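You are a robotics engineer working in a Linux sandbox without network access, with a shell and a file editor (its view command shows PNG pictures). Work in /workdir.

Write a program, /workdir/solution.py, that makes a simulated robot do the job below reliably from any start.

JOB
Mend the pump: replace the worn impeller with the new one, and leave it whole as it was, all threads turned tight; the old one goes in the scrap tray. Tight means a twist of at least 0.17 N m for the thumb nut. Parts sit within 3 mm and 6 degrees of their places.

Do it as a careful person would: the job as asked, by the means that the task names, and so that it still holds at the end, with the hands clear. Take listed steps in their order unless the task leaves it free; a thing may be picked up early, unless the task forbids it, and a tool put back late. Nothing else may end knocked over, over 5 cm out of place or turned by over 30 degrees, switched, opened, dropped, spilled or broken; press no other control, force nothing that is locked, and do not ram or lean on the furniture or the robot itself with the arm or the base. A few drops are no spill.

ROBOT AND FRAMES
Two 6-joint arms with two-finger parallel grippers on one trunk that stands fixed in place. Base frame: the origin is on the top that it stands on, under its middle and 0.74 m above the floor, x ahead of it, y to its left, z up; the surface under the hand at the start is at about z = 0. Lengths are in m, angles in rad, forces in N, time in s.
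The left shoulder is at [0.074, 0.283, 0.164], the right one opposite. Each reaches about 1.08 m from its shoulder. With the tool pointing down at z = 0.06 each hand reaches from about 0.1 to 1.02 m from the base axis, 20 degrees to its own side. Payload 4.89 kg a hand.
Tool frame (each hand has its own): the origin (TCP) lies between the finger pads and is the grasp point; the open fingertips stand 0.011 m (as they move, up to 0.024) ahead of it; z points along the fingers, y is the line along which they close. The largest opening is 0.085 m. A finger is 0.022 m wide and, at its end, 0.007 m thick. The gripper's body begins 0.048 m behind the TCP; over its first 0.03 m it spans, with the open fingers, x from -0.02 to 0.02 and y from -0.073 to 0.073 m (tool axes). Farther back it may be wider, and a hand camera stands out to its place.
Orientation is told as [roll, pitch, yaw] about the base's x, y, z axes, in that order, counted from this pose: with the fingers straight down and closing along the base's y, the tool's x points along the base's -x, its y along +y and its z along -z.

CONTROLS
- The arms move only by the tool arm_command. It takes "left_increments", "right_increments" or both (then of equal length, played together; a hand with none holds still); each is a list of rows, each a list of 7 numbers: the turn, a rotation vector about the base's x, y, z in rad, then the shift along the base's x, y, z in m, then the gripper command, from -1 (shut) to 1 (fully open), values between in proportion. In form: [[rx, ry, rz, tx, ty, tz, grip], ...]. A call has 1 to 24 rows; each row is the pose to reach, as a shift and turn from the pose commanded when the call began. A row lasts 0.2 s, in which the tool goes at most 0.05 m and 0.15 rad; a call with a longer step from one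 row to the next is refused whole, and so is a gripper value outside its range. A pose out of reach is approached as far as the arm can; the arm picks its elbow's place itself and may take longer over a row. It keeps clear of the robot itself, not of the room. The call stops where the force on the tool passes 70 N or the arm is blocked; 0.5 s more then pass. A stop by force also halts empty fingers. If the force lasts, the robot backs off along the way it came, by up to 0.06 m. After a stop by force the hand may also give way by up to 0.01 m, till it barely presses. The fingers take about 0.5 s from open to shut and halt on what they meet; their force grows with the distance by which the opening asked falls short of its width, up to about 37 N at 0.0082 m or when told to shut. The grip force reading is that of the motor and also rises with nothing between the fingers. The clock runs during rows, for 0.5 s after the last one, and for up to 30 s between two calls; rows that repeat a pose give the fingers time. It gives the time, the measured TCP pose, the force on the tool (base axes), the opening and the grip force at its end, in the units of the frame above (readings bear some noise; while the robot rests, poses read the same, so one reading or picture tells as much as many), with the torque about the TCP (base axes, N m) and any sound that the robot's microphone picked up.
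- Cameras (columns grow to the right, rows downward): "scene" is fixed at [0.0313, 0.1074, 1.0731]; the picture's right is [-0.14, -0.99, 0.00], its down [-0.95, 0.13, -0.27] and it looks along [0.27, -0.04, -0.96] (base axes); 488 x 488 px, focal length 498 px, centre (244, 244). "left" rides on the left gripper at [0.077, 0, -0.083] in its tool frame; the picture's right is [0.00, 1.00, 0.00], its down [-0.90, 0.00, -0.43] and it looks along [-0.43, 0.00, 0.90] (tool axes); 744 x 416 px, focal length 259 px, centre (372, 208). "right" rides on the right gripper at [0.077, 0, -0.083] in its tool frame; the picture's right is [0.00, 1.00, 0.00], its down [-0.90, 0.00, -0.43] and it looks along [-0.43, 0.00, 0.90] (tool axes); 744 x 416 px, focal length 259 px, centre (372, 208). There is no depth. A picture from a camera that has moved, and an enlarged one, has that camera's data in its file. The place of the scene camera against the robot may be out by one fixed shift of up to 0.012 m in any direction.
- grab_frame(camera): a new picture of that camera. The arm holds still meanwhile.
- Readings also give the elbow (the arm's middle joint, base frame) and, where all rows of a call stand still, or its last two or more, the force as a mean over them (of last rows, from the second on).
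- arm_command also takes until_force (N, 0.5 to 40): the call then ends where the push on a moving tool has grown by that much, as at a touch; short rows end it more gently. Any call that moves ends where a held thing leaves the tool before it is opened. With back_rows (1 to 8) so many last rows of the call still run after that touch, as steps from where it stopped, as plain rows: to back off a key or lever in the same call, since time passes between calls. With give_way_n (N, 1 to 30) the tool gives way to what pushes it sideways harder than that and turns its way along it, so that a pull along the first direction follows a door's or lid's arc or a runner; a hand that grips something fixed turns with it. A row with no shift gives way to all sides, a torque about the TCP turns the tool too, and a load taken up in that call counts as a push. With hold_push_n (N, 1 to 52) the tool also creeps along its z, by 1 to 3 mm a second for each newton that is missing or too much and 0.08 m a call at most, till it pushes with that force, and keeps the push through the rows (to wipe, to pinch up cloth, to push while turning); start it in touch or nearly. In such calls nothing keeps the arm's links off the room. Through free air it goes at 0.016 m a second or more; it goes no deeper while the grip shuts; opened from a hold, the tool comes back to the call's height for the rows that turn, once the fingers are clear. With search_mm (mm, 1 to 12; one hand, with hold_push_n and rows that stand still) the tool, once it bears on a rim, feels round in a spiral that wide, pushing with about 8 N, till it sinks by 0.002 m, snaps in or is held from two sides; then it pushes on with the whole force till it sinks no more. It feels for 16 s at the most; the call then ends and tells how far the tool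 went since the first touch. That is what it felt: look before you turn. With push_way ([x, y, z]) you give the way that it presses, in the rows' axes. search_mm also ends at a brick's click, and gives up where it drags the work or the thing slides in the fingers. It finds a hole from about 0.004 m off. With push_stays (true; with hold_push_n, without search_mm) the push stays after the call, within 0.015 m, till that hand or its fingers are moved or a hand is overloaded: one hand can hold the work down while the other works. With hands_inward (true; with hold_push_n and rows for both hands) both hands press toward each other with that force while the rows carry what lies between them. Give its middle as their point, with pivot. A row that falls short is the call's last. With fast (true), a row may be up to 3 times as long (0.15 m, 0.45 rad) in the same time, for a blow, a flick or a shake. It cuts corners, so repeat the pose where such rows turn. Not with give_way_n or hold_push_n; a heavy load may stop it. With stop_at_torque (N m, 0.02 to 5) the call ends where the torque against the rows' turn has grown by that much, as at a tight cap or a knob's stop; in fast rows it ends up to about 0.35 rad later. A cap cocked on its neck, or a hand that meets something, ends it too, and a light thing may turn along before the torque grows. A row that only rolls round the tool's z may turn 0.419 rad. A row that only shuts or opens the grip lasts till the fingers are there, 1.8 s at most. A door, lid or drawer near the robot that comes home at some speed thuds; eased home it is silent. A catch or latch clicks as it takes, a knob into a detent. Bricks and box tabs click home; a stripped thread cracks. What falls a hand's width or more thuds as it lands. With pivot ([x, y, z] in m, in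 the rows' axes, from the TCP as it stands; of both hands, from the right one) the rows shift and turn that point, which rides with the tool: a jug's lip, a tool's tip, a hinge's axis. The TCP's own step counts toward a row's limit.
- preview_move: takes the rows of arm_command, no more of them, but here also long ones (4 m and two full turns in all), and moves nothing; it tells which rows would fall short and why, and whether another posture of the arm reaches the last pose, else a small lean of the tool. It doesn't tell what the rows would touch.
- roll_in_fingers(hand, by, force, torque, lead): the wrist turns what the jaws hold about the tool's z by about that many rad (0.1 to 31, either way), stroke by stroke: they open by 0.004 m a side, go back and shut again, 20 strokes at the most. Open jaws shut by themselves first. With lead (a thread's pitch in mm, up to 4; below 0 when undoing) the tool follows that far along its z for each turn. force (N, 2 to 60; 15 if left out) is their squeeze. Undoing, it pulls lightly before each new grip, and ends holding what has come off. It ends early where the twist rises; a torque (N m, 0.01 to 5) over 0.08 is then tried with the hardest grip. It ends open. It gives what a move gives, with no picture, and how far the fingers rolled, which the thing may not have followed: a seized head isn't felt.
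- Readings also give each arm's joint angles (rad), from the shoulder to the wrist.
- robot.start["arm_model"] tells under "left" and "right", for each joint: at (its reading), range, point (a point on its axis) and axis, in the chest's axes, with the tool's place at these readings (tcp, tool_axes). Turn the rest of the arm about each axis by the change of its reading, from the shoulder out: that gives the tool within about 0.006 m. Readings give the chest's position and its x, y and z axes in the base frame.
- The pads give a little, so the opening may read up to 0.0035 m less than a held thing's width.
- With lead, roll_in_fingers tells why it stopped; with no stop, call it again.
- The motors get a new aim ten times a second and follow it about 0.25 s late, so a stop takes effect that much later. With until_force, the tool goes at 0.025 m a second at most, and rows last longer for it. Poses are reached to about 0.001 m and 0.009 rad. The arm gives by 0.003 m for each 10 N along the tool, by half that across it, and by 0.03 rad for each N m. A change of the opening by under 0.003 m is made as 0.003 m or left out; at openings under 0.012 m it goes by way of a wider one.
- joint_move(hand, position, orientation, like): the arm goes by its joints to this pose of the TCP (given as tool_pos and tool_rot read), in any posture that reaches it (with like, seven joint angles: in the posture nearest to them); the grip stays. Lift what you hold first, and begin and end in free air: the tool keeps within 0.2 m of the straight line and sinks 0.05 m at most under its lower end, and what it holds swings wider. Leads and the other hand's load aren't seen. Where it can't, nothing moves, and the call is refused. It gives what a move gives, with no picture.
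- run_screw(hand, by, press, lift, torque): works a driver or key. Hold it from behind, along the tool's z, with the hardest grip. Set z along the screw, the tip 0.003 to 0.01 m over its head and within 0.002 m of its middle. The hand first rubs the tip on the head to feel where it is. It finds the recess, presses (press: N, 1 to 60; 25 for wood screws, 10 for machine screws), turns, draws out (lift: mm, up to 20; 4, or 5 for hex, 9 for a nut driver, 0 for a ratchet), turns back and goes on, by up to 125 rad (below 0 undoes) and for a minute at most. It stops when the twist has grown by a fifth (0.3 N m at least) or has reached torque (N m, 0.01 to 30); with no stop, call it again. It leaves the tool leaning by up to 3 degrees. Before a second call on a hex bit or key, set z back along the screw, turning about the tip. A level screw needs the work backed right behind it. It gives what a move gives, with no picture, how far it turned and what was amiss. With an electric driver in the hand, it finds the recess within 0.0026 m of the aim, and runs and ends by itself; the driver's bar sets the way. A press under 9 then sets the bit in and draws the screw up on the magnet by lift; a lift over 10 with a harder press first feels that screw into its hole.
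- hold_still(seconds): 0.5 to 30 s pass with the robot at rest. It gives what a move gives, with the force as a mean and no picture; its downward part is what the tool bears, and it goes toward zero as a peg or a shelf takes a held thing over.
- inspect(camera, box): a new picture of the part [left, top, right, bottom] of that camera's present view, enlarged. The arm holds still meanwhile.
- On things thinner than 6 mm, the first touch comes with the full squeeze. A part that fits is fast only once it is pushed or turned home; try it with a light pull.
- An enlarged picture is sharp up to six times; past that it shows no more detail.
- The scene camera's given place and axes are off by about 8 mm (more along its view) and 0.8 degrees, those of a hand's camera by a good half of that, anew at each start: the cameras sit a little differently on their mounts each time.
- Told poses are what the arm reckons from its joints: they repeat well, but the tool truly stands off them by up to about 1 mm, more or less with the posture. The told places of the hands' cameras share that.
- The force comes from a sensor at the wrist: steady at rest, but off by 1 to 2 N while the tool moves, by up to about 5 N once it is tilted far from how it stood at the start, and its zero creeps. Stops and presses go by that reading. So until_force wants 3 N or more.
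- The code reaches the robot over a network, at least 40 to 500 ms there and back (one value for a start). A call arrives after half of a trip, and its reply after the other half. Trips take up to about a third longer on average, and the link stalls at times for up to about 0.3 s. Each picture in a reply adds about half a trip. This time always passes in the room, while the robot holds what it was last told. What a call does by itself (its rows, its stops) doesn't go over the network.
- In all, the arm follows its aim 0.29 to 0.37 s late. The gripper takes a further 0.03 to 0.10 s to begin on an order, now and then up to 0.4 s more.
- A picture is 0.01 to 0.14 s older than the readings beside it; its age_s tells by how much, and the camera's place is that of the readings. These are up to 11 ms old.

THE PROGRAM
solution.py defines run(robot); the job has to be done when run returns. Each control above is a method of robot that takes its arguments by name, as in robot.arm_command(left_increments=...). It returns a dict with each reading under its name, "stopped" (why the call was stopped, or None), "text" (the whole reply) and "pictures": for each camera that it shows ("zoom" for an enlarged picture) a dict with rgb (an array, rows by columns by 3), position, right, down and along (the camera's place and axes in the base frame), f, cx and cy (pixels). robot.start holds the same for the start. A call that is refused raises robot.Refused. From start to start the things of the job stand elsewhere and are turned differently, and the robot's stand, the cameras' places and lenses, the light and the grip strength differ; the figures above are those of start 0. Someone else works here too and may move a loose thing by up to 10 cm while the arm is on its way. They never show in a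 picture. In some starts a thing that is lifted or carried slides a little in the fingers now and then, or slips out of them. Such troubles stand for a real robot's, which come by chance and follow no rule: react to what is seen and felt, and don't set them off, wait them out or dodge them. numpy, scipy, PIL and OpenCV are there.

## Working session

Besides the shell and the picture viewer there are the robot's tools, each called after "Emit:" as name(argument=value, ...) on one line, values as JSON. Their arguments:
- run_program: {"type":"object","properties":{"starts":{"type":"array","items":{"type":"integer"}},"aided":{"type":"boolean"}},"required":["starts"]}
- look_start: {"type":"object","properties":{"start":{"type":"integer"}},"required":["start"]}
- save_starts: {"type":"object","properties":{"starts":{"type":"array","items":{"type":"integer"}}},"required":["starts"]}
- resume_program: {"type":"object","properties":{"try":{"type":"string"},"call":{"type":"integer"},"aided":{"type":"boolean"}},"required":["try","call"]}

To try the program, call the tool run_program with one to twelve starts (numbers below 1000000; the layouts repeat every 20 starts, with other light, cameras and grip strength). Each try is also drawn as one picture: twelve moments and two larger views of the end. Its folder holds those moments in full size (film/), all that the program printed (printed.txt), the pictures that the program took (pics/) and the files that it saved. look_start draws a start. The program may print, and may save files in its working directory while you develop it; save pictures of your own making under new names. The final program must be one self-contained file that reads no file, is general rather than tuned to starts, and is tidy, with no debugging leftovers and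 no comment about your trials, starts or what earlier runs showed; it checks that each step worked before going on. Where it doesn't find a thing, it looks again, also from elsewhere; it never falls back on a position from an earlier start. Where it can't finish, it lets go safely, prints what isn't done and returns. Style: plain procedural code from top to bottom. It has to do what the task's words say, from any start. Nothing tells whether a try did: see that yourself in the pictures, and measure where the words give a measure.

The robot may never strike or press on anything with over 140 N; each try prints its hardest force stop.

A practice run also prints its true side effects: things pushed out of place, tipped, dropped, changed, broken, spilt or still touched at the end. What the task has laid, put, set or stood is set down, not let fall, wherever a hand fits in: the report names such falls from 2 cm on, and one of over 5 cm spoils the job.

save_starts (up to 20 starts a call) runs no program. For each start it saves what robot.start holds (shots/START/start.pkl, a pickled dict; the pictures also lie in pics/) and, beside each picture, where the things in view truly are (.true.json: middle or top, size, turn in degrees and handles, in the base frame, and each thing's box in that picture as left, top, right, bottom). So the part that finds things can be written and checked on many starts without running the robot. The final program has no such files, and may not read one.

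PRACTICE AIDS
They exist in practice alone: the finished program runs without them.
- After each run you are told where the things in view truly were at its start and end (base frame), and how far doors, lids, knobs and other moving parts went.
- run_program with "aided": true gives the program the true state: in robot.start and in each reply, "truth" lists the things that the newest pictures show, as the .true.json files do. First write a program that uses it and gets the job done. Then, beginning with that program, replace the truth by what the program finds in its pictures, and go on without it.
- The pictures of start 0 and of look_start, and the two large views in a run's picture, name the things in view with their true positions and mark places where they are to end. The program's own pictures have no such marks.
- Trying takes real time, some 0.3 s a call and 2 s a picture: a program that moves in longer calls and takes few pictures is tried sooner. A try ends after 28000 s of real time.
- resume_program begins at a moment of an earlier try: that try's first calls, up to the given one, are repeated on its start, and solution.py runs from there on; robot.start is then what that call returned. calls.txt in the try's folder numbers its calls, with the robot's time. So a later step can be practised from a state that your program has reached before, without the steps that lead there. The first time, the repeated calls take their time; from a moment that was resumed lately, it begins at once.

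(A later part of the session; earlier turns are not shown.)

Emit:
run_program(starts=[5,9,4,6,12,16,3,8], aided=true)

```text
start 5: the program ran to its end; ended at 368 s after 242 calls; force stops 0; side effects: cp basket on the floor; picture: runs/014_start5/film.png
truly, at the start (base frame, m): roof cooler pump middle [0.34, 0.043, 0.083], turned -67.0 degrees; new impeller middle [0.328, 0.219, 0.021], turned 6.0 degrees; pump cover middle [0.334, 0.041, 0.159], turned -67.0 degrees; thumb nut middle [0.348, 0.008, 0.167], turned -67.0 degrees; pump strainer middle [0.334, 0.041, 0.167], turned -67.0 degrees; scrap top [0.306, -0.23, 0.004], turned -108.0 degrees; pump leaflet middle [0.555, 0.109, 0.133], turned -83.0 degrees; scrap tray middle [0.306, -0.23, 0.011], turned -108.0 degrees; spares board middle [0.292, 0.344, 0.01], turned -83.0 degrees
truly, at the end (base frame, m): roof cooler pump middle [0.342, 0.036, 0.083], turned -66.0 degrees; new impeller middle [0.328, 0.219, 0.021], turned 6.0 degrees; pump cover middle [0.336, 0.034, 0.159], turned -66.0 degrees; thumb nut middle [0.321, 0.066, 0.167], turned -34.0 degrees; thumb nut middle [0.351, 0.001, 0.167], turned 22.0 degrees; pump strainer middle [0.286, -0.601, -0.698], turned -147.0 degrees; worn impeller middle [0.336, 0.034, 0.149], turned -65.0 degrees; scrap top [0.306, -0.23, 0.004], turned -108.0 degrees; pump leaflet middle [0.555, 0.109, 0.133], turned -83.0 degrees; scrap tray middle [0.306, -0.23, 0.011], turned -108.0 degrees; spares board middle [0.292, 0.344, 0.01], turned -83.0 degrees; teapot crown middle [0.1, -0.24, 0.018], turned -84.0 degrees
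-0.9] T [-0.02, 0.01, -0.01] o 0.0224 g 45.0  
   TRUE [('roof cool', [0.34, 0.042, 0.083], -66.0, 0), ('pump cove', [0.334, 0.04, 0.159], -66.0, 0), ('thumb nut', [0.319, 0.072, 0.167], -34.0, 0), ('thumb nut', [0.347, 0.008, 0.212], 34.0, 2)]
on stud t 262.0 [0.349, 0.007, 0.2006] [0.0, 0.001, -2.765] F [0.3, 0.5, 0.4] T [-0.03, 0.04, 0.0] o 0.0224 g 44.9 stopped in row 6 (right hand): the force on the tool changed by as much as was asked; the commanded pose now lies on the row's line, as far along as t 
   TRUE [('roof cool', [0.34, 0.042, 0.083], -66.0, 0), ('thumb nut', [0.319, 0.072, 0.167], -34.0, 0), ('thumb nut', [0.349, 0.007, 0.172], 34.0, 0)]
 t 263.0 [0.349, 0.007, 0.2006] [0.0, 0.001, -2.765] F [-0.1, 0.2, 2.6] T [-0.06, 0.06, -0.01] o 0.0224 g 45.4  
on0 t 267.6 [0.3489, 0.0071, 0.1997] [0.0, -0.002, -2.082] F [-0.7, -0.2, 2.5] T [-0.01, 0.08, 0.04] o 0.0224 g 45.0  
   TRUE [('roof cool', [0.34, 0.042, 0.083], -66.0, 0), ('thumb nut', [0.319, 0.072, 0.167], -34.0, 0), ('thumb nut', [0.349, 0.007, 0.171], 73.0, 0)]
on1 t 277.9 [0.3488, 0.0067, 0.1998] [-0.002, 0.005, -2.089] F [-0.3, -0.8, 2.7] T [-0.03, -0.02, 0.01] o 0.0229 g 44.5  
   TRUE [('roof cool', [0.34, 0.042, 0.083], -66.0, 0), ('thumb nut', [0.319, 0.072, 0.167], -34.0, 0), ('thumb nut', [0.349, 0.007, 0.17], 112.0, 0)]
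on2 t 289.3 [0.3489, 0.0064, 0.1996] [-0.002, 0.001, -2.084] F [0.5, 0.0, -0.9] T [0.01, 0.13, 0.02] o 0.0229 g 44.8  
on3 t 301.1 [0.3489, 0.007, 0.1991] [-0.002, 0.002, -2.091] F [0.1, -0.7, 2.8] T [-0.07, -0.01, 0.01] o 0.0224 g 44.9  
on4 t 311.5 [0.3489, 0.0068, 0.1982] [-0.002, -0.007, -2.088] F [-0.9, -3.3, 0.0] T [-0.07, -0.01, 0.02] o 0.0224 g 45.4  
on5 t 324.2 [0.3484, 0.0062, 0.1978] [-0.003, 0.0, -2.081] F [-0.8, -3.7, -0.1] T [0.01, -0.03, 0.03] o 0.0229 g 45.1  
on6 t 335.4 [0.3489, 0.0062, 0.1971] [0.001, 0.0, -0.447] F [-0.1, -0.5, -0.1] T [0.11, 0.02, -0.08] o 0.0229 g 44.7 stopped in row 11 (right hand): the torque grew by the amount asked; the commanded pose is now the measured one 
   TRUE [('roof cool', [0.34, 0.042, 0.083], -66.0, 0), ('thumb nut', [0.319, 0.072, 0.167], -34.0, 0), ('thumb nut', [0.349, 0.007, 0.167], 43.0, 0)]
tight [-0.05, 0.01, 0.11, 0.11, 0.12, 0.14, 0.16, 0.18, 0.2, 0.22, 0.23, 0.27, 0.2, 0.32, 0.23, 0.32, 0.29, 0.26, 0.22, 0.21, 0.16, 0.13, 0.12, 0.12, 0.15] 9.6
   TRUE [('roof cool', [0.34, 0.042, 0.083], -66.0, 0), ('thumb nut', [0.319, 0.072, 0.167], -34.0, 0), ('thumb nut', [0.349, 0.007, 0.167], 22.0, 0)]
.
.
.

start 9: the program ran to its end; ended at 379 s after 234 calls; force stops 0; side effects: cp basket on the floor; picture: runs/014_start9/film.png
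truly, at the start (base frame, m): roof cooler pump middle [0.654, -0.066, 0.083], turned 140.0 degrees; new impeller middle [0.633, -0.328, 0.021], turned -134.0 degrees; pump cover middle [0.658, -0.061, 0.159], turned 140.0 degrees; thumb nut middle [0.686, -0.085, 0.167], turned 140.0 degrees; thumb nut middle [0.631, -0.038, 0.167], turned 140.0 degrees; pump strainer middle [0.658, -0.061, 0.167], turned 140.0 degrees; scrap top [0.505, 0.17, 0.004], turned 56.0 degrees; pump leaflet middle [0.284, -0.028, 0.133], turned 90.0 degrees; scrap tray middle [0.505, 0.17, 0.011], turned 56.0 degrees; spares board middle [0.548, -0.388, 0.01], turned 85.0 degrees
truly, at the end (base frame, m): roof cooler pump middle [0.653, -0.067, 0.083], turned 140.0 degrees; new impeller middle [0.633, -0.328, 0.021], turned -134.0 degrees; pump cover middle [0.657, -0.062, 0.159], turned 140.0 degrees; thumb nut middle [0.685, -0.085, 0.167], turned -172.0 degrees; thumb nut middle [0.629, -0.039, 0.168], turned 162.0 degrees; worn impeller middle [0.657, -0.062, 0.149], turned 140.0 degrees; scrap top [0.505, 0.17, 0.004], turned 56.0 degrees; scrap tray middle [0.505, 0.17, 0.011], turned 56.0 degrees; teapot crown middle [0.75, 0.19, 0.018], turned 95.0 degrees; pump leaflet middle [0.284, -0.028, 0.133], turned 90.0 degrees; spares board middle [0.548, -0.388, 0.01], turned 85.0 degrees
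], -169.0, 0)]
free t 275.5 [0.6296, -0.039, 0.2047] [0.002, 0.003, 2.309] F [-0.2, -0.4, 0.0] T [0.06, -0.01, -0.01] o 0.0224 g 59.3  
   TRUE [('roof cool', [0.653, -0.067, 0.083], 140.0, 0), ('pump cove', [0.657, -0.062, 0.159], 140.0, 0), ('thumb nut', [0.685, -0.085, 0.167], -172.0, 0), ('thumb nut', [0.63, -0.039, 0.212], -124.0, 0)]
on stud t 280.6 [0.6295, -0.0386, 0.2004] [0.0, 0.002, 2.316] F [-0.4, -1.0, 1.0] T [0.15, -0.05, 0.0] o 0.0224 g 59.7 stopped in row 7 (left hand): the force on the tool changed by as much as was asked; the commanded pose now lies on the row's line, as far along as th 
   TRUE [('roof cool', [0.653, -0.067, 0.083], 140.0, 0), ('thumb nut', [0.685, -0.085, 0.167], -172.0, 0), ('thumb nut', [0.63, -0.039, 0.172], -123.0, 0)]
 t 281.8 [0.6296, -0.0387, 0.2004] [0.0, 0.0, 2.316] F [-1.6, 2.3, 2.8] T [0.15, 0.06, 0.0] o 0.0224 g 59.4  
on0 t 285.8 [0.6298, -0.0388, 0.1998] [0.0, 0.0, 2.997] F [-2.3, 3.4, 3.3] T [-0.06, -0.02, 0.02] o 0.0224 g 59.7  
   TRUE [('roof cool', [0.653, -0.067, 0.083], 140.0, 0), ('thumb nut', [0.685, -0.085, 0.167], -172.0, 0), ('thumb nut', [0.63, -0.039, 0.171], -85.0, 0)]
on1 t 297.6 [0.6294, -0.0388, 0.199] [0.0, -0.003, 2.993] F [-0.4, 0.4, -0.1] T [0.0, -0.05, 0.03] o 0.0229 g 60.1  
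   TRUE [('roof cool', [0.653, -0.067, 0.083], 140.0, 0), ('thumb nut', [0.685, -0.085, 0.167], -172.0, 0), ('thumb nut', [0.629, -0.039, 0.17], -46.0, 0)]
on2 t 308.7 [0.6302, -0.0388, 0.199] [-0.004, 0.003, 2.993] F [2.0, -0.1, 2.9] T [0.23, -0.12, 0.01] o 0.0229 g 59.9  
on3 t 320.3 [0.6296, -0.0388, 0.1987] [-0.005, 0.005, 2.988] F [-1.1, -0.3, 3.0] T [0.04, -0.08, 0.03] o 0.0224 g 59.2  
on4 t 332.0 [0.6296, -0.0387, 0.1982] [-0.006, 0.0, 2.993] F [-0.8, -0.4, 0.1] T [0.15, -0.11, 0.02] o 0.0229 g 59.8  
on5 t 343.0 [0.6295, -0.0388, 0.1979] [0.0, 0.002, -1.545] F [-0.1, -0.8, -0.1] T [0.09, 0.01, -0.02] o 0.0229 g 59.8 stopped in row 12 (left hand): the torque grew by the amount asked; the commanded pose is now the measured one 
   TRUE [('roof cool', [0.653, -0.067, 0.083], 140.0, 0), ('thumb nut', [0.685, -0.085, 0.167], -172.0, 0), ('thumb nut', [0.629, -0.039, 0.168], -148.0, 0)]
tight [0.01, 0.02, 0.02, 0.02, 0.03, 0.01, 0.04, 0.03, 0.02, 0.02, 0.03, 0.02, 0.01, -0.02, 0.03, -0.03, 0.03, 0.03, 0.02, 0.02, 0.03, 0.03, 0.03, 0.03, 0.02] 22.7
   TRUE [('roof cool', [0.653, -0.067, 0.083], 140.0, 0), ('thumb nut', [0.685, -0.085, 0.167], -172.0, 0), ('thumb nut', [0.629, -0.039, 0.168], 162.0, 0)]
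.
.
.

start 4: the program ran to its end; ended at 427 s after 246 calls; force stops 0; side effects: none; picture: runs/014_start4/film.png
truly, at the start (base frame, m): roof cooler pump middle [0.204, 0.083, 0.083], turned -88.0 degrees; new impeller middle [0.276, 0.347, 0.021], turned 109.0 degrees; pump cover middle [0.197, 0.083, 0.159], turned -88.0 degrees; thumb nut middle [0.196, 0.119, 0.167], turned -88.0 degrees; thumb nut middle [0.198, 0.047, 0.167], turned -88.0 degrees; pump strainer middle [0.197, 0.083, 0.167], turned -88.0 degrees; scrap top [0.31, -0.196, 0.004], turned -94.0 degrees; pump leaflet middle [0.564, 0.049, 0.133], turned -89.0 degrees; scrap tray middle [0.31, -0.196, 0.011], turned -94.0 degrees
truly, at the end (base frame, m): roof cooler pump middle [0.204, 0.079, 0.083], turned -82.0 degrees; new impeller middle [0.276, 0.347, 0.021], turned 109.0 degrees; pump cover middle [0.198, 0.079, 0.159], turned -82.0 degrees; thumb nut middle [0.192, 0.114, 0.167], turned -32.0 degrees; thumb nut middle [0.202, 0.043, 0.167], turned 20.0 degrees; pump strainer middle [0.501, 0.6, 0.036], turned -52.0 degrees; worn impeller middle [0.197, 0.078, 0.149], turned -84.0 degrees; scrap top [0.31, -0.196, 0.004], turned -94.0 degrees; scrap tray middle [0.31, -0.196, 0.011], turned -94.0 degrees; teapot crown middle [0.1, -0.24, 0.018], turned -84.0 degrees; pump leaflet middle [0.564, 0.049, 0.133], turned -89.0 degrees; spares board middle [0.308, 0.377, 0.01], turned -103.0 degrees
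pump cove', [0.197, 0.084, 0.159], -87.0, 0), ('thumb nut', [0.195, 0.12, 0.167], -37.0, 0), ('thumb nut', [0.199, 0.049, 0.212], 4.0, 1)]
on stud t 298.4 [0.1999, 0.0479, 0.2063] [-0.004, 0.002, 1.927] F [0.2, -0.4, -1.0] T [0.06, 0.03, 0.0] o 0.0224 g 45.3 stopped in row 5 (left hand): the force on the tool changed by as much as was asked; the commanded pose now lies on the row's line, as far along as th 
   TRUE [('roof cool', [0.203, 0.084, 0.083], -86.0, 0), ('thumb nut', [0.195, 0.119, 0.167], -37.0, 0), ('thumb nut', [0.2, 0.048, 0.177], 4.0, 1)]
 t 299.7 [0.1997, 0.048, 0.2052] [-0.002, 0.0, 1.927] F [0.1, -0.3, -0.7] T [0.06, 0.01, 0.0] o 0.0224 g 45.4  
on0 t 303.5 [0.1995, 0.0481, 0.2042] [0.005, -0.002, 2.613] F [-0.3, 0.0, -0.7] T [0.0, -0.04, 0.0] o 0.0224 g 45.0  
   TRUE [('roof cool', [0.203, 0.084, 0.083], -86.0, 0), ('thumb nut', [0.195, 0.119, 0.167], -37.0, 0), ('thumb nut', [0.199, 0.048, 0.172], 44.0, 0)]
on1 t 315.0 [0.1988, 0.048, 0.2037] [0.005, -0.004, 2.609] F [0.8, 0.4, 2.6] T [0.0, 0.05, 0.01] o 0.0227 g 44.5  
   TRUE [('roof cool', [0.203, 0.084, 0.083], -86.0, 0), ('thumb nut', [0.195, 0.119, 0.167], -37.0, 0), ('thumb nut', [0.199, 0.048, 0.171], 83.0, 0)]
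on2 t 328.2 [0.1989, 0.0476, 0.2036] [0.0, -0.002, 2.613] F [-1.0, -3.2, 2.9] T [0.07, 0.03, 0.02] o 0.0227 g 45.0  
on3 t 340.9 [0.1981, 0.0477, 0.2032] [0.004, -0.002, 2.618] F [-3.6, -1.8, -0.2] T [0.0, 0.03, 0.02] o 0.0224 g 45.2  
on4 t 351.7 [0.1988, 0.0472, 0.2024] [0.004, -0.004, 2.618] F [-0.3, -1.0, 0.0] T [0.04, 0.0, 0.01] o 0.0227 g 44.8  
on5 t 364.2 [0.1979, 0.0468, 0.2025] [-0.001, -0.002, 2.607] F [-0.9, -3.3, 0.1] T [0.02, -0.01, 0.01] o 0.0227 g 44.7  
on6 t 376.3 [0.1982, 0.0466, 0.2015] [0.0, 0.002, 2.609] F [-0.8, -4.1, 0.1] T [0.11, 0.06, 0.01] o 0.0224 g 44.8  
on7 t 387.3 [0.1999, 0.0469, 0.2021] [0.002, -0.007, -2.205] F [3.8, 2.6, -1.2] T [0.12, -0.14, -0.18] o 0.0224 g 45.1 stopped in row 13 (left hand): the torque grew by the amount asked; the commanded pose is now the measured one 
   TRUE [('roof cool', [0.203, 0.087, 0.084], -79.0, 1), ('thumb nut', [0.188, 0.12, 0.168], -30.0, 1), ('thumb nut', [0.201, 0.049, 0.168], 41.0, 1)]
tight [0.0, 0.01, 0.01, 0.1, 0.16, 0.17, 0.16, 0.19, 0.23, 0.28, 0.29, 0.33, 0.35, 0.36, 0.34, 0.35, 0.34, 0.31, 0.28, 0.25, 0.2, 0.19, 0.14, 0.13, 0.13] 10.0
   TRUE [('roof cool', [0.204, 0.086, 0.083], -82.0, 0), ('thumb nut', [0.193, 0.121, 0.167], -33.0, 0), ('thumb nut', [0.202, 0.049, 0.167], 20.0, 0)]
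.
.
.

start 6: the program ran to its end; ended at 440 s after 259 calls; force stops 0; side effects: none; picture: runs/014_start6/film.png
truly, at the start (base frame, m): roof cooler pump middle [0.336, 0.056, 0.083], turned -132.0 degrees; new impeller middle [0.335, 0.263, 0.021], turned -171.0 degrees; pump cover middle [0.331, 0.06, 0.159], turned -132.0 degrees; thumb nut middle [0.355, 0.087, 0.167], turned -132.0 degrees; thumb nut middle [0.307, 0.034, 0.167], turned -132.0 degrees; pump strainer middle [0.331, 0.06, 0.167], turned -132.0 degrees; scrap top [0.279, -0.224, 0.004], turned -103.0 degrees; pump leaflet middle [0.557, 0.082, 0.133], turned -90.0 degrees; scrap tray middle [0.279, -0.224, 0.011], turned -103.0 degrees
truly, at the end (base frame, m): roof cooler pump middle [0.341, -0.001, 0.057], turned 83.0 degrees; new impeller middle [0.335, 0.263, 0.021], turned -171.0 degrees; pump cover middle [0.417, -0.009, 0.054], turned 83.0 degrees; thumb nut middle [0.421, -0.045, 0.048], turned 87.0 degrees; thumb nut middle [0.444, 0.02, 0.011], turned -91.0 degrees; pump strainer middle [0.5, 0.6, 0.036], turned -51.0 degrees; scrap top [0.279, -0.224, 0.004], turned -103.0 degrees; pump leaflet middle [0.557, 0.082, 0.133], turned -90.0 degrees; scrap tray middle [0.279, -0.224, 0.011], turned -103.0 degrees; spares board middle [0.283, 0.362, 0.01], turned -80.0 degrees
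057], 83.0, 87), ('pump cove', [0.417, -0.009, 0.054], 83.0, 87), ('thumb nut', [0.421, -0.045, 0.048], 87.0, 87), ('thumb nut', [0.444, 0.02, 0.011], -91.0, 90)]
on stud t 294.5 [0.4221, 0.0271, 0.1894] [-0.004, 0.002, 2.096] F [-0.7, -0.9, -0.1] T [0.14, -0.11, 0.03] o 0.0 g 30.4  
   TRUE [('roof cool', [0.341, -0.001, 0.057], 83.0, 87), ('thumb nut', [0.421, -0.045, 0.048], 87.0, 87), ('thumb nut', [0.444, 0.02, 0.011], -91.0, 90)]
 t 295.8 [0.4221, 0.027, 0.1889] [-0.004, 0.002, 2.096] F [-0.9, -1.2, -0.2] T [0.17, -0.14, 0.02] o 0.0 g 30.4  
on0 t 299.4 [0.4214, 0.027, 0.1874] [-0.002, 0.007, 2.779] F [-0.8, -1.0, -0.2] T [0.14, -0.14, 0.02] o 0.0 g 30.6  
   TRUE [('roof cool', [0.341, -0.001, 0.057], 83.0, 87), ('thumb nut', [0.421, -0.045, 0.048], 87.0, 87), ('thumb nut', [0.444, 0.02, 0.011], -91.0, 90)]
on1 t 311.1 [0.4217, 0.0267, 0.1865] [-0.007, -0.002, 2.777] F [-0.8, -0.1, -0.4] T [0.02, -0.11, 0.01] o 0.0 g 30.2  
   TRUE [('roof cool', [0.341, -0.001, 0.057], 83.0, 87), ('thumb nut', [0.421, -0.045, 0.048], 87.0, 87), ('thumb nut', [0.444, 0.02, 0.011], -91.0, 90)]
on2 t 322.3 [0.4218, 0.0264, 0.1861] [0.0, 0.0, 2.779] F [-1.3, -1.3, 0.3] T [0.19, -0.19, 0.01] o 0.0 g 30.7  
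on3 t 333.0 [0.421, 0.0274, 0.1853] [-0.003, 0.003, 2.775] F [-0.8, -1.1, -0.3] T [0.16, -0.11, 0.0] o 0.0 g 30.8  
on4 t 344.0 [0.4211, 0.0269, 0.1843] [-0.004, -0.002, 2.78] F [-0.8, 0.3, -1.0] T [-0.05, -0.11, 0.01] o 0.0 g 30.5  
on5 t 354.9 [0.4211, 0.0265, 0.1838] [0.0, 0.0, 2.778] F [-1.5, -1.5, -0.8] T [0.22, -0.2, 0.02] o 0.0 g 30.5  
on6 t 365.4 [0.4211, 0.0275, 0.1837] [0.002, -0.002, 2.779] F [-1.2, -1.0, -0.6] T [0.16, -0.19, 0.0] o 0.0 g 29.9  
on7 t 376.1 [0.4215, 0.0271, 0.1825] [0.002, -0.002, 2.781] F [-0.7, -0.7, -0.6] T [0.1, -0.09, 0.02] o 0.0 g 30.6  
on8 t 386.8 [0.4214, 0.0265, 0.1811] [0.0, 0.003, 2.777] F [-0.7, -0.7, -0.8] T [0.11, -0.1, 0.0] o 0.0 g 30.0  
on9 t 397.4 [0.4216, 0.0261, 0.1802] [-0.003, 0.002, 2.777] F [-1.1, -0.4, -1.4] T [0.05, -0.14, 0.02] o 0.0 g 30.6  
   TRUE [('roof cool', [0.341, -0.001, 0.057], 83.0, 87), ('thumb nut', [0.421, -0.045, 0.048], 87.0, 87), ('thumb nut', [0.444, 0.02, 0.011], -91.0, 90)]
tight [0.02, 0.01, 0.02, 0.02, 0.03, 0.02, 0.02, 0.02, 0.02, 0.02, 0.03, 0.02, 0.02, 0.02, 0.03, 0.03, 0.03, 0.02, 0.02, 0.01, 0.02, 0.02, 0.0, 0.0, 0.02] -0.5
   TRUE [('roof cool', [0.341, -0.001, 0.057], 83.0, 87), ('thumb nut', [0.421, -0.045, 0.048], 87.0, 87), ('thumb nut', [0.444, 0.02, 0.011], -91.0, 90)]
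.
.
.

start 12: the program ran to its end; ended at 483 s after 241 calls; force stops 0; side effects: cp basket on the floor; picture: runs/014_start12/film.png
truly, at the start (base frame, m): roof cooler pump middle [0.182, 0.009, 0.083], turned -72.0 degrees; new impeller middle [0.249, 0.192, 0.019], turned -95.0 degrees; pump cover middle [0.176, 0.007, 0.159], turned -72.0 degrees; thumb nut middle [0.165, 0.041, 0.167], turned -72.0 degrees; thumb nut middle [0.188, -0.027, 0.167], turned -72.0 degrees; pump strainer middle [0.176, 0.007, 0.167], turned -72.0 degrees; scrap top [0.33, -0.212, 0.004], turned -69.0 degrees; pump leaflet middle [0.56, 0.079, 0.133], turned -95.0 degrees; scrap tray middle [0.33, -0.212, 0.011], turned -69.0 degrees
truly, at the end (base frame, m): roof cooler pump middle [0.183, 0.005, 0.083], turned -69.0 degrees; new impeller middle [0.249, 0.192, 0.019], turned -95.0 degrees; pump cover middle [0.177, 0.003, 0.159], turned -68.0 degrees; thumb nut middle [0.164, 0.036, 0.167], turned -20.0 degrees; thumb nut middle [0.19, -0.031, 0.167], turned 4.0 degrees; pump strainer middle [0.26, -0.608, -0.698], turned -162.0 degrees; worn impeller middle [0.177, 0.002, 0.149], turned -70.0 degrees; scrap top [0.33, -0.212, 0.004], turned -69.0 degrees; teapot crown middle [0.1, -0.24, 0.018], turned -84.0 degrees; scrap tray middle [0.33, -0.212, 0.011], turned -69.0 degrees; pump leaflet middle [0.56, 0.079, 0.133], turned -95.0 degrees; spares board middle [0.272, 0.339, 0.01], turned -90.0 degrees
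0.06, 0.01] o 0.0224 g 58.8  
   TRUE [('roof cool', [0.182, 0.008, 0.083], -71.0, 0), ('pump cove', [0.176, 0.007, 0.159], -71.0, 0), ('thumb nut', [0.165, 0.04, 0.167], -23.0, 0), ('thumb nut', [0.185, -0.027, 0.211], 19.0, 2)]
on stud t 343.0 [0.189, -0.0273, 0.201] [-0.005, 0.002, -2.551] F [0.0, -1.6, 0.5] T [-0.02, 0.03, 0.04] o 0.022 g 58.7 stopped in row 7 (right hand): the force on the tool changed by as much as was asked; the commanded pose now lies on the row's line, as far along as t 
   TRUE [('roof cool', [0.182, 0.008, 0.083], -71.0, 0), ('thumb nut', [0.165, 0.04, 0.167], -23.0, 0), ('thumb nut', [0.188, -0.028, 0.172], 19.0, 0)]
 t 344.9 [0.1891, -0.0272, 0.201] [-0.004, 0.002, -2.551] F [-0.8, -4.8, 3.5] T [-0.05, 0.06, 0.04] o 0.022 g 58.8  
on0 t 348.9 [0.1906, -0.0267, 0.2003] [-0.004, -0.002, -1.873] F [3.8, -2.8, 2.2] T [-0.01, 0.03, 0.05] o 0.022 g 58.7  
   TRUE [('roof cool', [0.183, 0.008, 0.083], -70.0, 1), ('thumb nut', [0.164, 0.041, 0.167], -21.0, 1), ('thumb nut', [0.189, -0.027, 0.172], 57.0, 1)]
on1 t 364.0 [0.188, -0.0278, 0.1999] [-0.007, -0.003, -1.86] F [1.0, -4.2, 0.0] T [-0.01, -0.02, 0.04] o 0.0228 g 58.6  
   TRUE [('roof cool', [0.183, 0.008, 0.083], -71.0, 0), ('thumb nut', [0.164, 0.04, 0.167], -22.0, 0), ('thumb nut', [0.188, -0.028, 0.171], 96.0, 0)]
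on2 t 379.4 [0.188, -0.0278, 0.1992] [0.0, -0.002, -1.867] F [2.1, -3.8, 0.8] T [-0.04, -0.01, 0.04] o 0.0228 g 58.3  
on3 t 393.4 [0.1882, -0.0275, 0.1991] [0.004, -0.002, -1.862] F [2.7, -4.9, 0.6] T [0.13, -0.06, 0.04] o 0.0224 g 58.8  
on4 t 407.7 [0.1879, -0.0277, 0.1987] [-0.002, -0.004, -1.869] F [2.6, -4.0, 1.4] T [-0.01, 0.06, 0.05] o 0.0228 g 58.8  
on5 t 421.4 [0.1884, -0.0279, 0.1976] [0.003, -0.001, -1.869] F [3.2, -3.8, 1.2] T [0.04, 0.11, 0.05] o 0.0228 g 58.7  
on6 t 434.7 [0.1881, -0.0266, 0.1965] [-0.002, -0.002, -0.363] F [2.8, 3.9, 0.4] T [0.32, 0.09, -0.09] o 0.0224 g 58.7 stopped in row 12 (right hand): the torque grew by the amount asked; the commanded pose is now the measured one 
   TRUE [('roof cool', [0.182, 0.01, 0.083], -68.0, 0), ('thumb nut', [0.162, 0.04, 0.168], -20.0, 0), ('thumb nut', [0.189, -0.026, 0.167], 27.0, 0)]
tight [-0.09, 0.05, 0.2, 0.2, 0.27, 0.28, 0.33, 0.32, 0.35, 0.39, 0.34, 0.41, 0.38, 0.35, 0.35, 0.37, 0.35, 0.3, 0.25, 0.12, 0.17, 0.17, 0.14, 0.12, 0.17] 11.1
   TRUE [('roof cool', [0.183, 0.01, 0.083], -69.0, 0), ('thumb nut', [0.164, 0.041, 0.167], -20.0, 0), ('thumb nut', [0.19, -0.026, 0.167], 4.0, 0)]
.
.
.

start 16: the program ran to its end; ended at 440 s after 249 calls; force stops 0; side effects: none; picture: runs/014_start16/film.png
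truly, at the start (base frame, m): roof cooler pump middle [0.328, 0.017, 0.083], turned -101.0 degrees; new impeller middle [0.188, 0.295, 0.021], turned -95.0 degrees; pump cover middle [0.322, 0.019, 0.159], turned -101.0 degrees; thumb nut middle [0.328, 0.054, 0.167], turned -101.0 degrees; thumb nut middle [0.315, -0.017, 0.167], turned -101.0 degrees; pump strainer middle [0.322, 0.019, 0.167], turned -101.0 degrees; scrap top [0.282, -0.165, 0.004], turned -72.0 degrees; pump leaflet middle [0.558, 0.041, 0.133], turned -86.0 degrees; spares board middle [0.304, 0.349, 0.01], turned -96.0 degrees
truly, at the end (base frame, m): roof cooler pump middle [0.328, 0.015, 0.083], turned -101.0 degrees; new impeller middle [0.188, 0.295, 0.021], turned -95.0 degrees; pump cover middle [0.322, 0.017, 0.159], turned -101.0 degrees; thumb nut middle [0.328, 0.052, 0.167], turned -61.0 degrees; thumb nut middle [0.314, -0.019, 0.167], turned 107.0 degrees; pump strainer middle [0.5, 0.599, 0.036], turned -51.0 degrees; worn impeller middle [0.321, 0.016, 0.149], turned -102.0 degrees; scrap top [0.282, -0.165, 0.004], turned -72.0 degrees; scrap tray middle [0.282, -0.165, 0.011], turned -72.0 degrees; pump leaflet middle [0.558, 0.041, 0.133], turned -86.0 degrees; teapot crown middle [0.1, -0.24, 0.018], turned -84.0 degrees; spares board middle [0.304, 0.349, 0.01], turned -96.0 degrees
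3, 0.019, 0.159], -100.0, 0), ('thumb nut', [0.329, 0.054, 0.167], -60.0, 0), ('thumb nut', [0.316, -0.016, 0.211], 0.0, 0)]
on stud t 307.2 [0.3174, -0.0164, 0.2058] [0.003, -0.005, 2.028] F [-1.2, 0.3, -0.5] T [-0.06, 0.0, 0.02] o 0.0228 g 59.4 stopped in row 5 (left hand): the force on the tool changed by as much as was asked; the commanded pose now lies on the row's line, as far along as th 
   TRUE [('roof cool', [0.329, 0.018, 0.083], -100.0, 0), ('thumb nut', [0.329, 0.054, 0.167], -60.0, 0), ('thumb nut', [0.317, -0.017, 0.177], 0.0, 1)]
 t 308.7 [0.3175, -0.0165, 0.2059] [0.006, -0.007, 2.028] F [-3.0, 0.9, 0.8] T [0.0, 0.14, 0.02] o 0.0228 g 59.7  
on0 t 312.7 [0.3173, -0.017, 0.2042] [0.0, -0.012, 2.71] F [-3.1, 0.3, -1.1] T [0.04, 0.07, 0.0] o 0.0228 g 59.8  
   TRUE [('roof cool', [0.329, 0.018, 0.083], -100.0, 0), ('thumb nut', [0.329, 0.054, 0.167], -60.0, 0), ('thumb nut', [0.316, -0.017, 0.172], 41.0, 0)]
on1 t 325.1 [0.3156, -0.0163, 0.2031] [-0.002, -0.002, 2.705] F [-3.8, -2.4, 0.8] T [0.15, 0.15, 0.03] o 0.0221 g 59.3  
   TRUE [('roof cool', [0.329, 0.018, 0.083], -100.0, 0), ('thumb nut', [0.329, 0.054, 0.167], -60.0, 0), ('thumb nut', [0.316, -0.017, 0.171], 80.0, 0)]
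on2 t 338.4 [0.3164, -0.0167, 0.203] [0.0, 0.002, 2.716] F [-0.9, -3.7, 2.8] T [0.04, 0.03, 0.02] o 0.0228 g 59.6  
on3 t 351.7 [0.3166, -0.0175, 0.2026] [0.002, 0.006, 2.718] F [0.4, -4.2, -0.3] T [0.1, 0.13, 0.05] o 0.0228 g 60.2  
on4 t 364.3 [0.3149, -0.0169, 0.2025] [0.004, 0.0, 2.707] F [-3.5, -2.9, 0.5] T [0.04, -0.04, 0.04] o 0.0223 g 59.5  
on5 t 376.4 [0.3163, -0.0176, 0.2017] [0.0, -0.002, 2.724] F [-3.3, -2.5, 0.9] T [0.07, 0.04, 0.04] o 0.0228 g 60.0  
on6 t 389.3 [0.3156, -0.0173, 0.2013] [0.004, -0.003, 2.705] F [-2.9, -2.8, 0.0] T [-0.02, -0.02, 0.03] o 0.0228 g 60.0  
on7 t 400.7 [0.3171, -0.017, 0.2041] [-0.005, -0.004, -0.073] F [0.4, -0.4, 1.0] T [0.05, 0.04, 0.0] o 0.0 g 47.6 stopped in row 6 (left hand): the held thing left the tool; the commanded pose is now the measured one 
   TRUE [('roof cool', [0.329, 0.016, 0.083], -100.0, 0), ('thumb nut', [0.329, 0.052, 0.167], -59.0, 0), ('thumb nut', [0.316, -0.019, 0.167], 163.0, 0)]
tight [0.04, 0.04, 0.05, 0.04, 0.05, 0.06, 0.03, 0.04, 0.04, 0.05, 0.04, 0.04, 0.03, 0.06, 0.04, 0.05, 0.06, 0.05, 0.04, 0.05, 0.04, 0.05, 0.04, 0.03, 0.04] 25.8
   TRUE [('roof cool', [0.329, 0.016, 0.083], -100.0, 0), ('thumb nut', [0.329, 0.052, 0.167], -59.0, 0), ('thumb nut', [0.316, -0.019, 0.167], 107.0, 0)]
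.
.
.

start 3: the program ran to its end; ended at 410 s after 228 calls; force stops 0; side effects: cp basket on the floor; picture: runs/014_start3/film.png
truly, at the start (base frame, m): roof cooler pump middle [0.578, -0.114, 0.083], turned 170.0 degrees; new impeller middle [0.567, -0.377, 0.021], turned -67.0 degrees; pump cover middle [0.579, -0.107, 0.159], turned 170.0 degrees; thumb nut middle [0.614, -0.113, 0.167], turned 170.0 degrees; thumb nut middle [0.543, -0.101, 0.167], turned 170.0 degrees; pump strainer middle [0.579, -0.107, 0.167], turned 170.0 degrees; scrap top [0.513, 0.175, 0.004], turned 110.0 degrees; scrap tray middle [0.513, 0.175, 0.011], turned 110.0 degrees; pump leaflet middle [0.305, -0.125, 0.133], turned 92.0 degrees; teapot crown middle [0.75, 0.19, 0.018], turned 96.0 degrees
truly, at the end (base frame, m): roof cooler pump middle [0.578, -0.112, 0.083], turned 178.0 degrees; new impeller middle [0.567, -0.377, 0.021], turned -67.0 degrees; pump cover middle [0.579, -0.105, 0.159], turned 178.0 degrees; thumb nut middle [0.614, -0.107, 0.167], turned -139.0 degrees; thumb nut middle [0.542, -0.104, 0.167], turned -64.0 degrees; worn impeller middle [0.579, -0.105, 0.149], turned 178.0 degrees; scrap top [0.513, 0.175, 0.004], turned 110.0 degrees; pump leaflet middle [0.305, -0.125, 0.133], turned 92.0 degrees; scrap tray middle [0.513, 0.175, 0.011], turned 110.0 degrees; spares board middle [0.572, -0.404, 0.01], turned 109.0 degrees; teapot crown middle [0.75, 0.19, 0.018], turned 96.0 degrees
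   TRUE [('roof cool', [0.576, -0.114, 0.083], 171.0, 0), ('pump cove', [0.578, -0.108, 0.159], 171.0, 0), ('thumb nut', [0.613, -0.114, 0.167], -146.0, 0), ('thumb nut', [0.542, -0.1, 0.212], -91.0, 0)]
on stud t 301.1 [0.5427, -0.1033, 0.2025] [0.0, -0.004, 2.162] F [-2.3, -0.1, -2.0] T [0.06, -0.21, 0.01] o 0.0227 g 67.1 stopped in row 5 (left hand): the force on the tool changed by as much as was asked; the commanded pose now lies on the row's line, as far along as th 
   TRUE [('roof cool', [0.576, -0.114, 0.083], 170.0, 0), ('thumb nut', [0.613, -0.114, 0.167], -147.0, 0), ('thumb nut', [0.543, -0.102, 0.178], -91.0, 0)]
 t 302.5 [0.5436, -0.1034, 0.206] [-0.002, -0.002, 2.162] F [-1.3, -0.3, 2.0] T [0.01, 0.01, 0.01] o 0.0227 g 68.1  
on0 t 307.4 [0.5432, -0.1023, 0.203] [-0.005, 0.004, 2.845] F [-1.3, 1.0, -0.7] T [0.09, 0.06, 0.01] o 0.0227 g 67.5  
   TRUE [('roof cool', [0.576, -0.114, 0.083], 170.0, 0), ('thumb nut', [0.613, -0.113, 0.167], -147.0, 0), ('thumb nut', [0.542, -0.101, 0.172], -57.0, 0)]
on1 t 318.8 [0.5422, -0.1022, 0.2028] [-0.007, 0.002, 2.847] F [-1.7, 2.9, 0.6] T [0.0, 0.0, 0.03] o 0.0227 g 67.6  
   TRUE [('roof cool', [0.576, -0.114, 0.083], 170.0, 0), ('thumb nut', [0.612, -0.113, 0.167], -147.0, 0), ('thumb nut', [0.541, -0.101, 0.171], -18.0, 0)]
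on2 t 331.1 [0.5425, -0.1024, 0.202] [-0.002, 0.002, 2.852] F [-0.4, -0.9, -0.1] T [0.03, -0.02, 0.04] o 0.0227 g 67.6  
on3 t 343.1 [0.5419, -0.1024, 0.2006] [-0.006, 0.002, 2.843] F [-0.4, -1.1, -0.3] T [0.01, 0.05, 0.04] o 0.0224 g 67.8  
on4 t 355.0 [0.5418, -0.103, 0.2005] [-0.002, 0.004, 2.852] F [0.1, -2.6, -0.4] T [0.03, 0.04, 0.04] o 0.0227 g 68.0  
on5 t 366.7 [0.5413, -0.1025, 0.1993] [0.003, 0.002, 2.845] F [-3.3, -0.5, -0.1] T [0.01, 0.17, 0.05] o 0.0227 g 67.7  
on6 t 379.1 [0.5417, -0.1023, 0.1985] [-0.002, -0.003, 2.857] F [-3.9, 1.7, 0.6] T [-0.05, 0.03, 0.03] o 0.0221 g 67.0  
on7 t 390.6 [0.5423, -0.1017, 0.1988] [-0.009, -0.002, -1.897] F [4.4, -2.2, -0.5] T [-0.03, -0.03, 0.08] o 0.0224 g 67.2 stopped in row 12 (left hand): the torque grew by the amount asked; the commanded pose is now the measured one 
   TRUE [('roof cool', [0.578, -0.112, 0.083], 178.0, 0), ('thumb nut', [0.614, -0.107, 0.167], -139.0, 0), ('thumb nut', [0.542, -0.104, 0.167], -59.0, 0)]
tight [0.2, 0.34, 0.42, 0.42, 0.43] 20.9
   TRUE [('roof cool', [0.578, -0.112, 0.083], 178.0, 0), ('thumb nut', [0.614, -0.107, 0.167], -139.0, 0), ('thumb nut', [0.542, -0.104, 0.167], -63.0, 0)]
.
.
.

start 8: the program ran to its end; ended at 405 s after 255 calls; force stops 0; side effects: none; picture: runs/014_start8/film.png
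truly, at the start (base frame, m): roof cooler pump middle [0.689, -0.036, 0.083], turned 25.0 degrees; new impeller middle [0.523, -0.19, 0.02], turned -61.0 degrees; pump cover middle [0.691, -0.042, 0.159], turned 25.0 degrees; thumb nut middle [0.659, -0.057, 0.167], turned 25.0 degrees; thumb nut middle [0.724, -0.027, 0.167], turned 25.0 degrees; pump strainer middle [0.691, -0.042, 0.167], turned 25.0 degrees; scrap top [0.524, 0.207, 0.004], turned 122.0 degrees; spares board middle [0.553, -0.333, 0.01], turned 96.0 degrees; scrap tray middle [0.524, 0.207, 0.011], turned 122.0 degrees
truly, at the end (base frame, m): roof cooler pump middle [0.691, -0.039, 0.083], turned 18.0 degrees; new impeller middle [0.523, -0.19, 0.02], turned -61.0 degrees; pump cover middle [0.693, -0.046, 0.159], turned 18.0 degrees; thumb nut middle [0.659, -0.056, 0.167], turned 71.0 degrees; thumb nut middle [0.727, -0.034, 0.167], turned 151.0 degrees; pump strainer middle [0.499, -0.6, 0.036], turned -133.0 degrees; worn impeller middle [0.693, -0.045, 0.149], turned 18.0 degrees; scrap top [0.524, 0.207, 0.004], turned 122.0 degrees; scrap tray middle [0.524, 0.207, 0.011], turned 122.0 degrees; teapot crown middle [0.75, 0.29, 0.018], turned 95.0 degrees; spares board middle [0.553, -0.333, 0.01], turned 96.0 degrees
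.167], 77.0, 0), ('thumb nut', [0.723, -0.027, 0.211], 125.0, 0)]
on stud t 267.1 [0.7236, -0.026, 0.2064] [-0.002, -0.001, -3.122] F [-1.2, 0.8, -1.4] T [0.07, 0.11, 0.01] o 0.0227 g 54.8 stopped in row 5 (right hand): the force on the tool changed by as much as was asked; the commanded pose now lies on the row's line, as far along as t 
   TRUE [('roof cool', [0.688, -0.035, 0.083], 25.0, 0), ('thumb nut', [0.658, -0.057, 0.167], 77.0, 0), ('thumb nut', [0.723, -0.026, 0.177], 125.0, 0)]
 t 268.1 [0.7235, -0.026, 0.2066] [-0.002, 0.0, -3.122] F [-0.4, 0.5, -0.4] T [0.02, 0.1, 0.01] o 0.0227 g 54.4  
on0 t 271.7 [0.7239, -0.0263, 0.2052] [-0.003, 0.005, -2.43] F [0.2, -0.3, -0.6] T [0.06, 0.13, 0.0] o 0.0223 g 54.7  
   TRUE [('roof cool', [0.688, -0.035, 0.083], 25.0, 0), ('thumb nut', [0.658, -0.057, 0.167], 77.0, 0), ('thumb nut', [0.723, -0.026, 0.172], 174.0, 0)]
on1 t 283.8 [0.7226, -0.026, 0.2045] [0.002, -0.004, -2.43] F [0.6, 0.4, 0.2] T [0.01, 0.09, 0.02] o 0.0227 g 55.2  
   TRUE [('roof cool', [0.688, -0.035, 0.083], 25.0, 0), ('thumb nut', [0.658, -0.056, 0.167], 77.0, 0), ('thumb nut', [0.723, -0.026, 0.171], -147.0, 0)]
on2 t 295.1 [0.7231, -0.0256, 0.2033] [0.002, 0.002, -2.443] F [3.0, -0.4, -0.1] T [0.07, 0.03, 0.01] o 0.0227 g 54.6  
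on3 t 307.4 [0.7237, -0.0263, 0.2033] [0.0, 0.002, -2.436] F [2.9, 0.0, 1.8] T [0.05, 0.08, 0.02] o 0.0223 g 54.4  
on4 t 317.7 [0.7234, -0.0263, 0.202] [0.002, 0.007, -2.443] F [4.2, -0.6, -0.1] T [0.04, 0.14, 0.03] o 0.0227 g 55.0  
on5 t 328.5 [0.7236, -0.0263, 0.2016] [0.0, 0.002, -2.437] F [3.6, -2.8, 1.9] T [0.13, 0.1, 0.02] o 0.0227 g 54.8  
on6 t 340.2 [0.7238, -0.0262, 0.2015] [0.002, 0.0, -2.426] F [5.4, 0.1, 0.6] T [0.08, 0.0, 0.01] o 0.0227 g 54.8  
on7 t 351.9 [0.7226, -0.0264, 0.2039] [-0.005, 0.004, -2.444] F [0.8, 0.3, 2.9] T [0.0, 0.1, 0.02] o 0.0 g 40.3  
on8 t 362.2 [0.7225, -0.0249, 0.2042] [-0.007, -0.002, -2.445] F [-0.4, 0.5, 2.9] T [0.08, 0.02, 0.05] o 0.0 g 43.9  
on9 t 373.4 [0.7226, -0.025, 0.2039] [-0.003, -0.002, -2.443] F [-0.3, 0.5, 2.8] T [0.1, 0.09, 0.02] o 0.0 g 44.6  
   TRUE [('roof cool', [0.692, -0.035, 0.083], 25.0, 0), ('thumb nut', [0.662, -0.056, 0.167], 77.0, 0), ('thumb nut', [0.727, -0.025, 0.167], 173.0, 0)]
tight [0.17, 0.12, 0.2, 0.27, 0.3, 0.3, 0.24, 0.33, 0.36, 0.4, 0.35, 0.41, 0.4, 0.41, 0.46] 17.4
   TRUE [('roof cool', [0.691, -0.039, 0.083], 18.0, 0), ('thumb nut', [0.659, -0.056, 0.167], 71.0, 0), ('thumb nut', [0.727, -0.033, 0.167], 151.0, 0)]
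.
.
.
```

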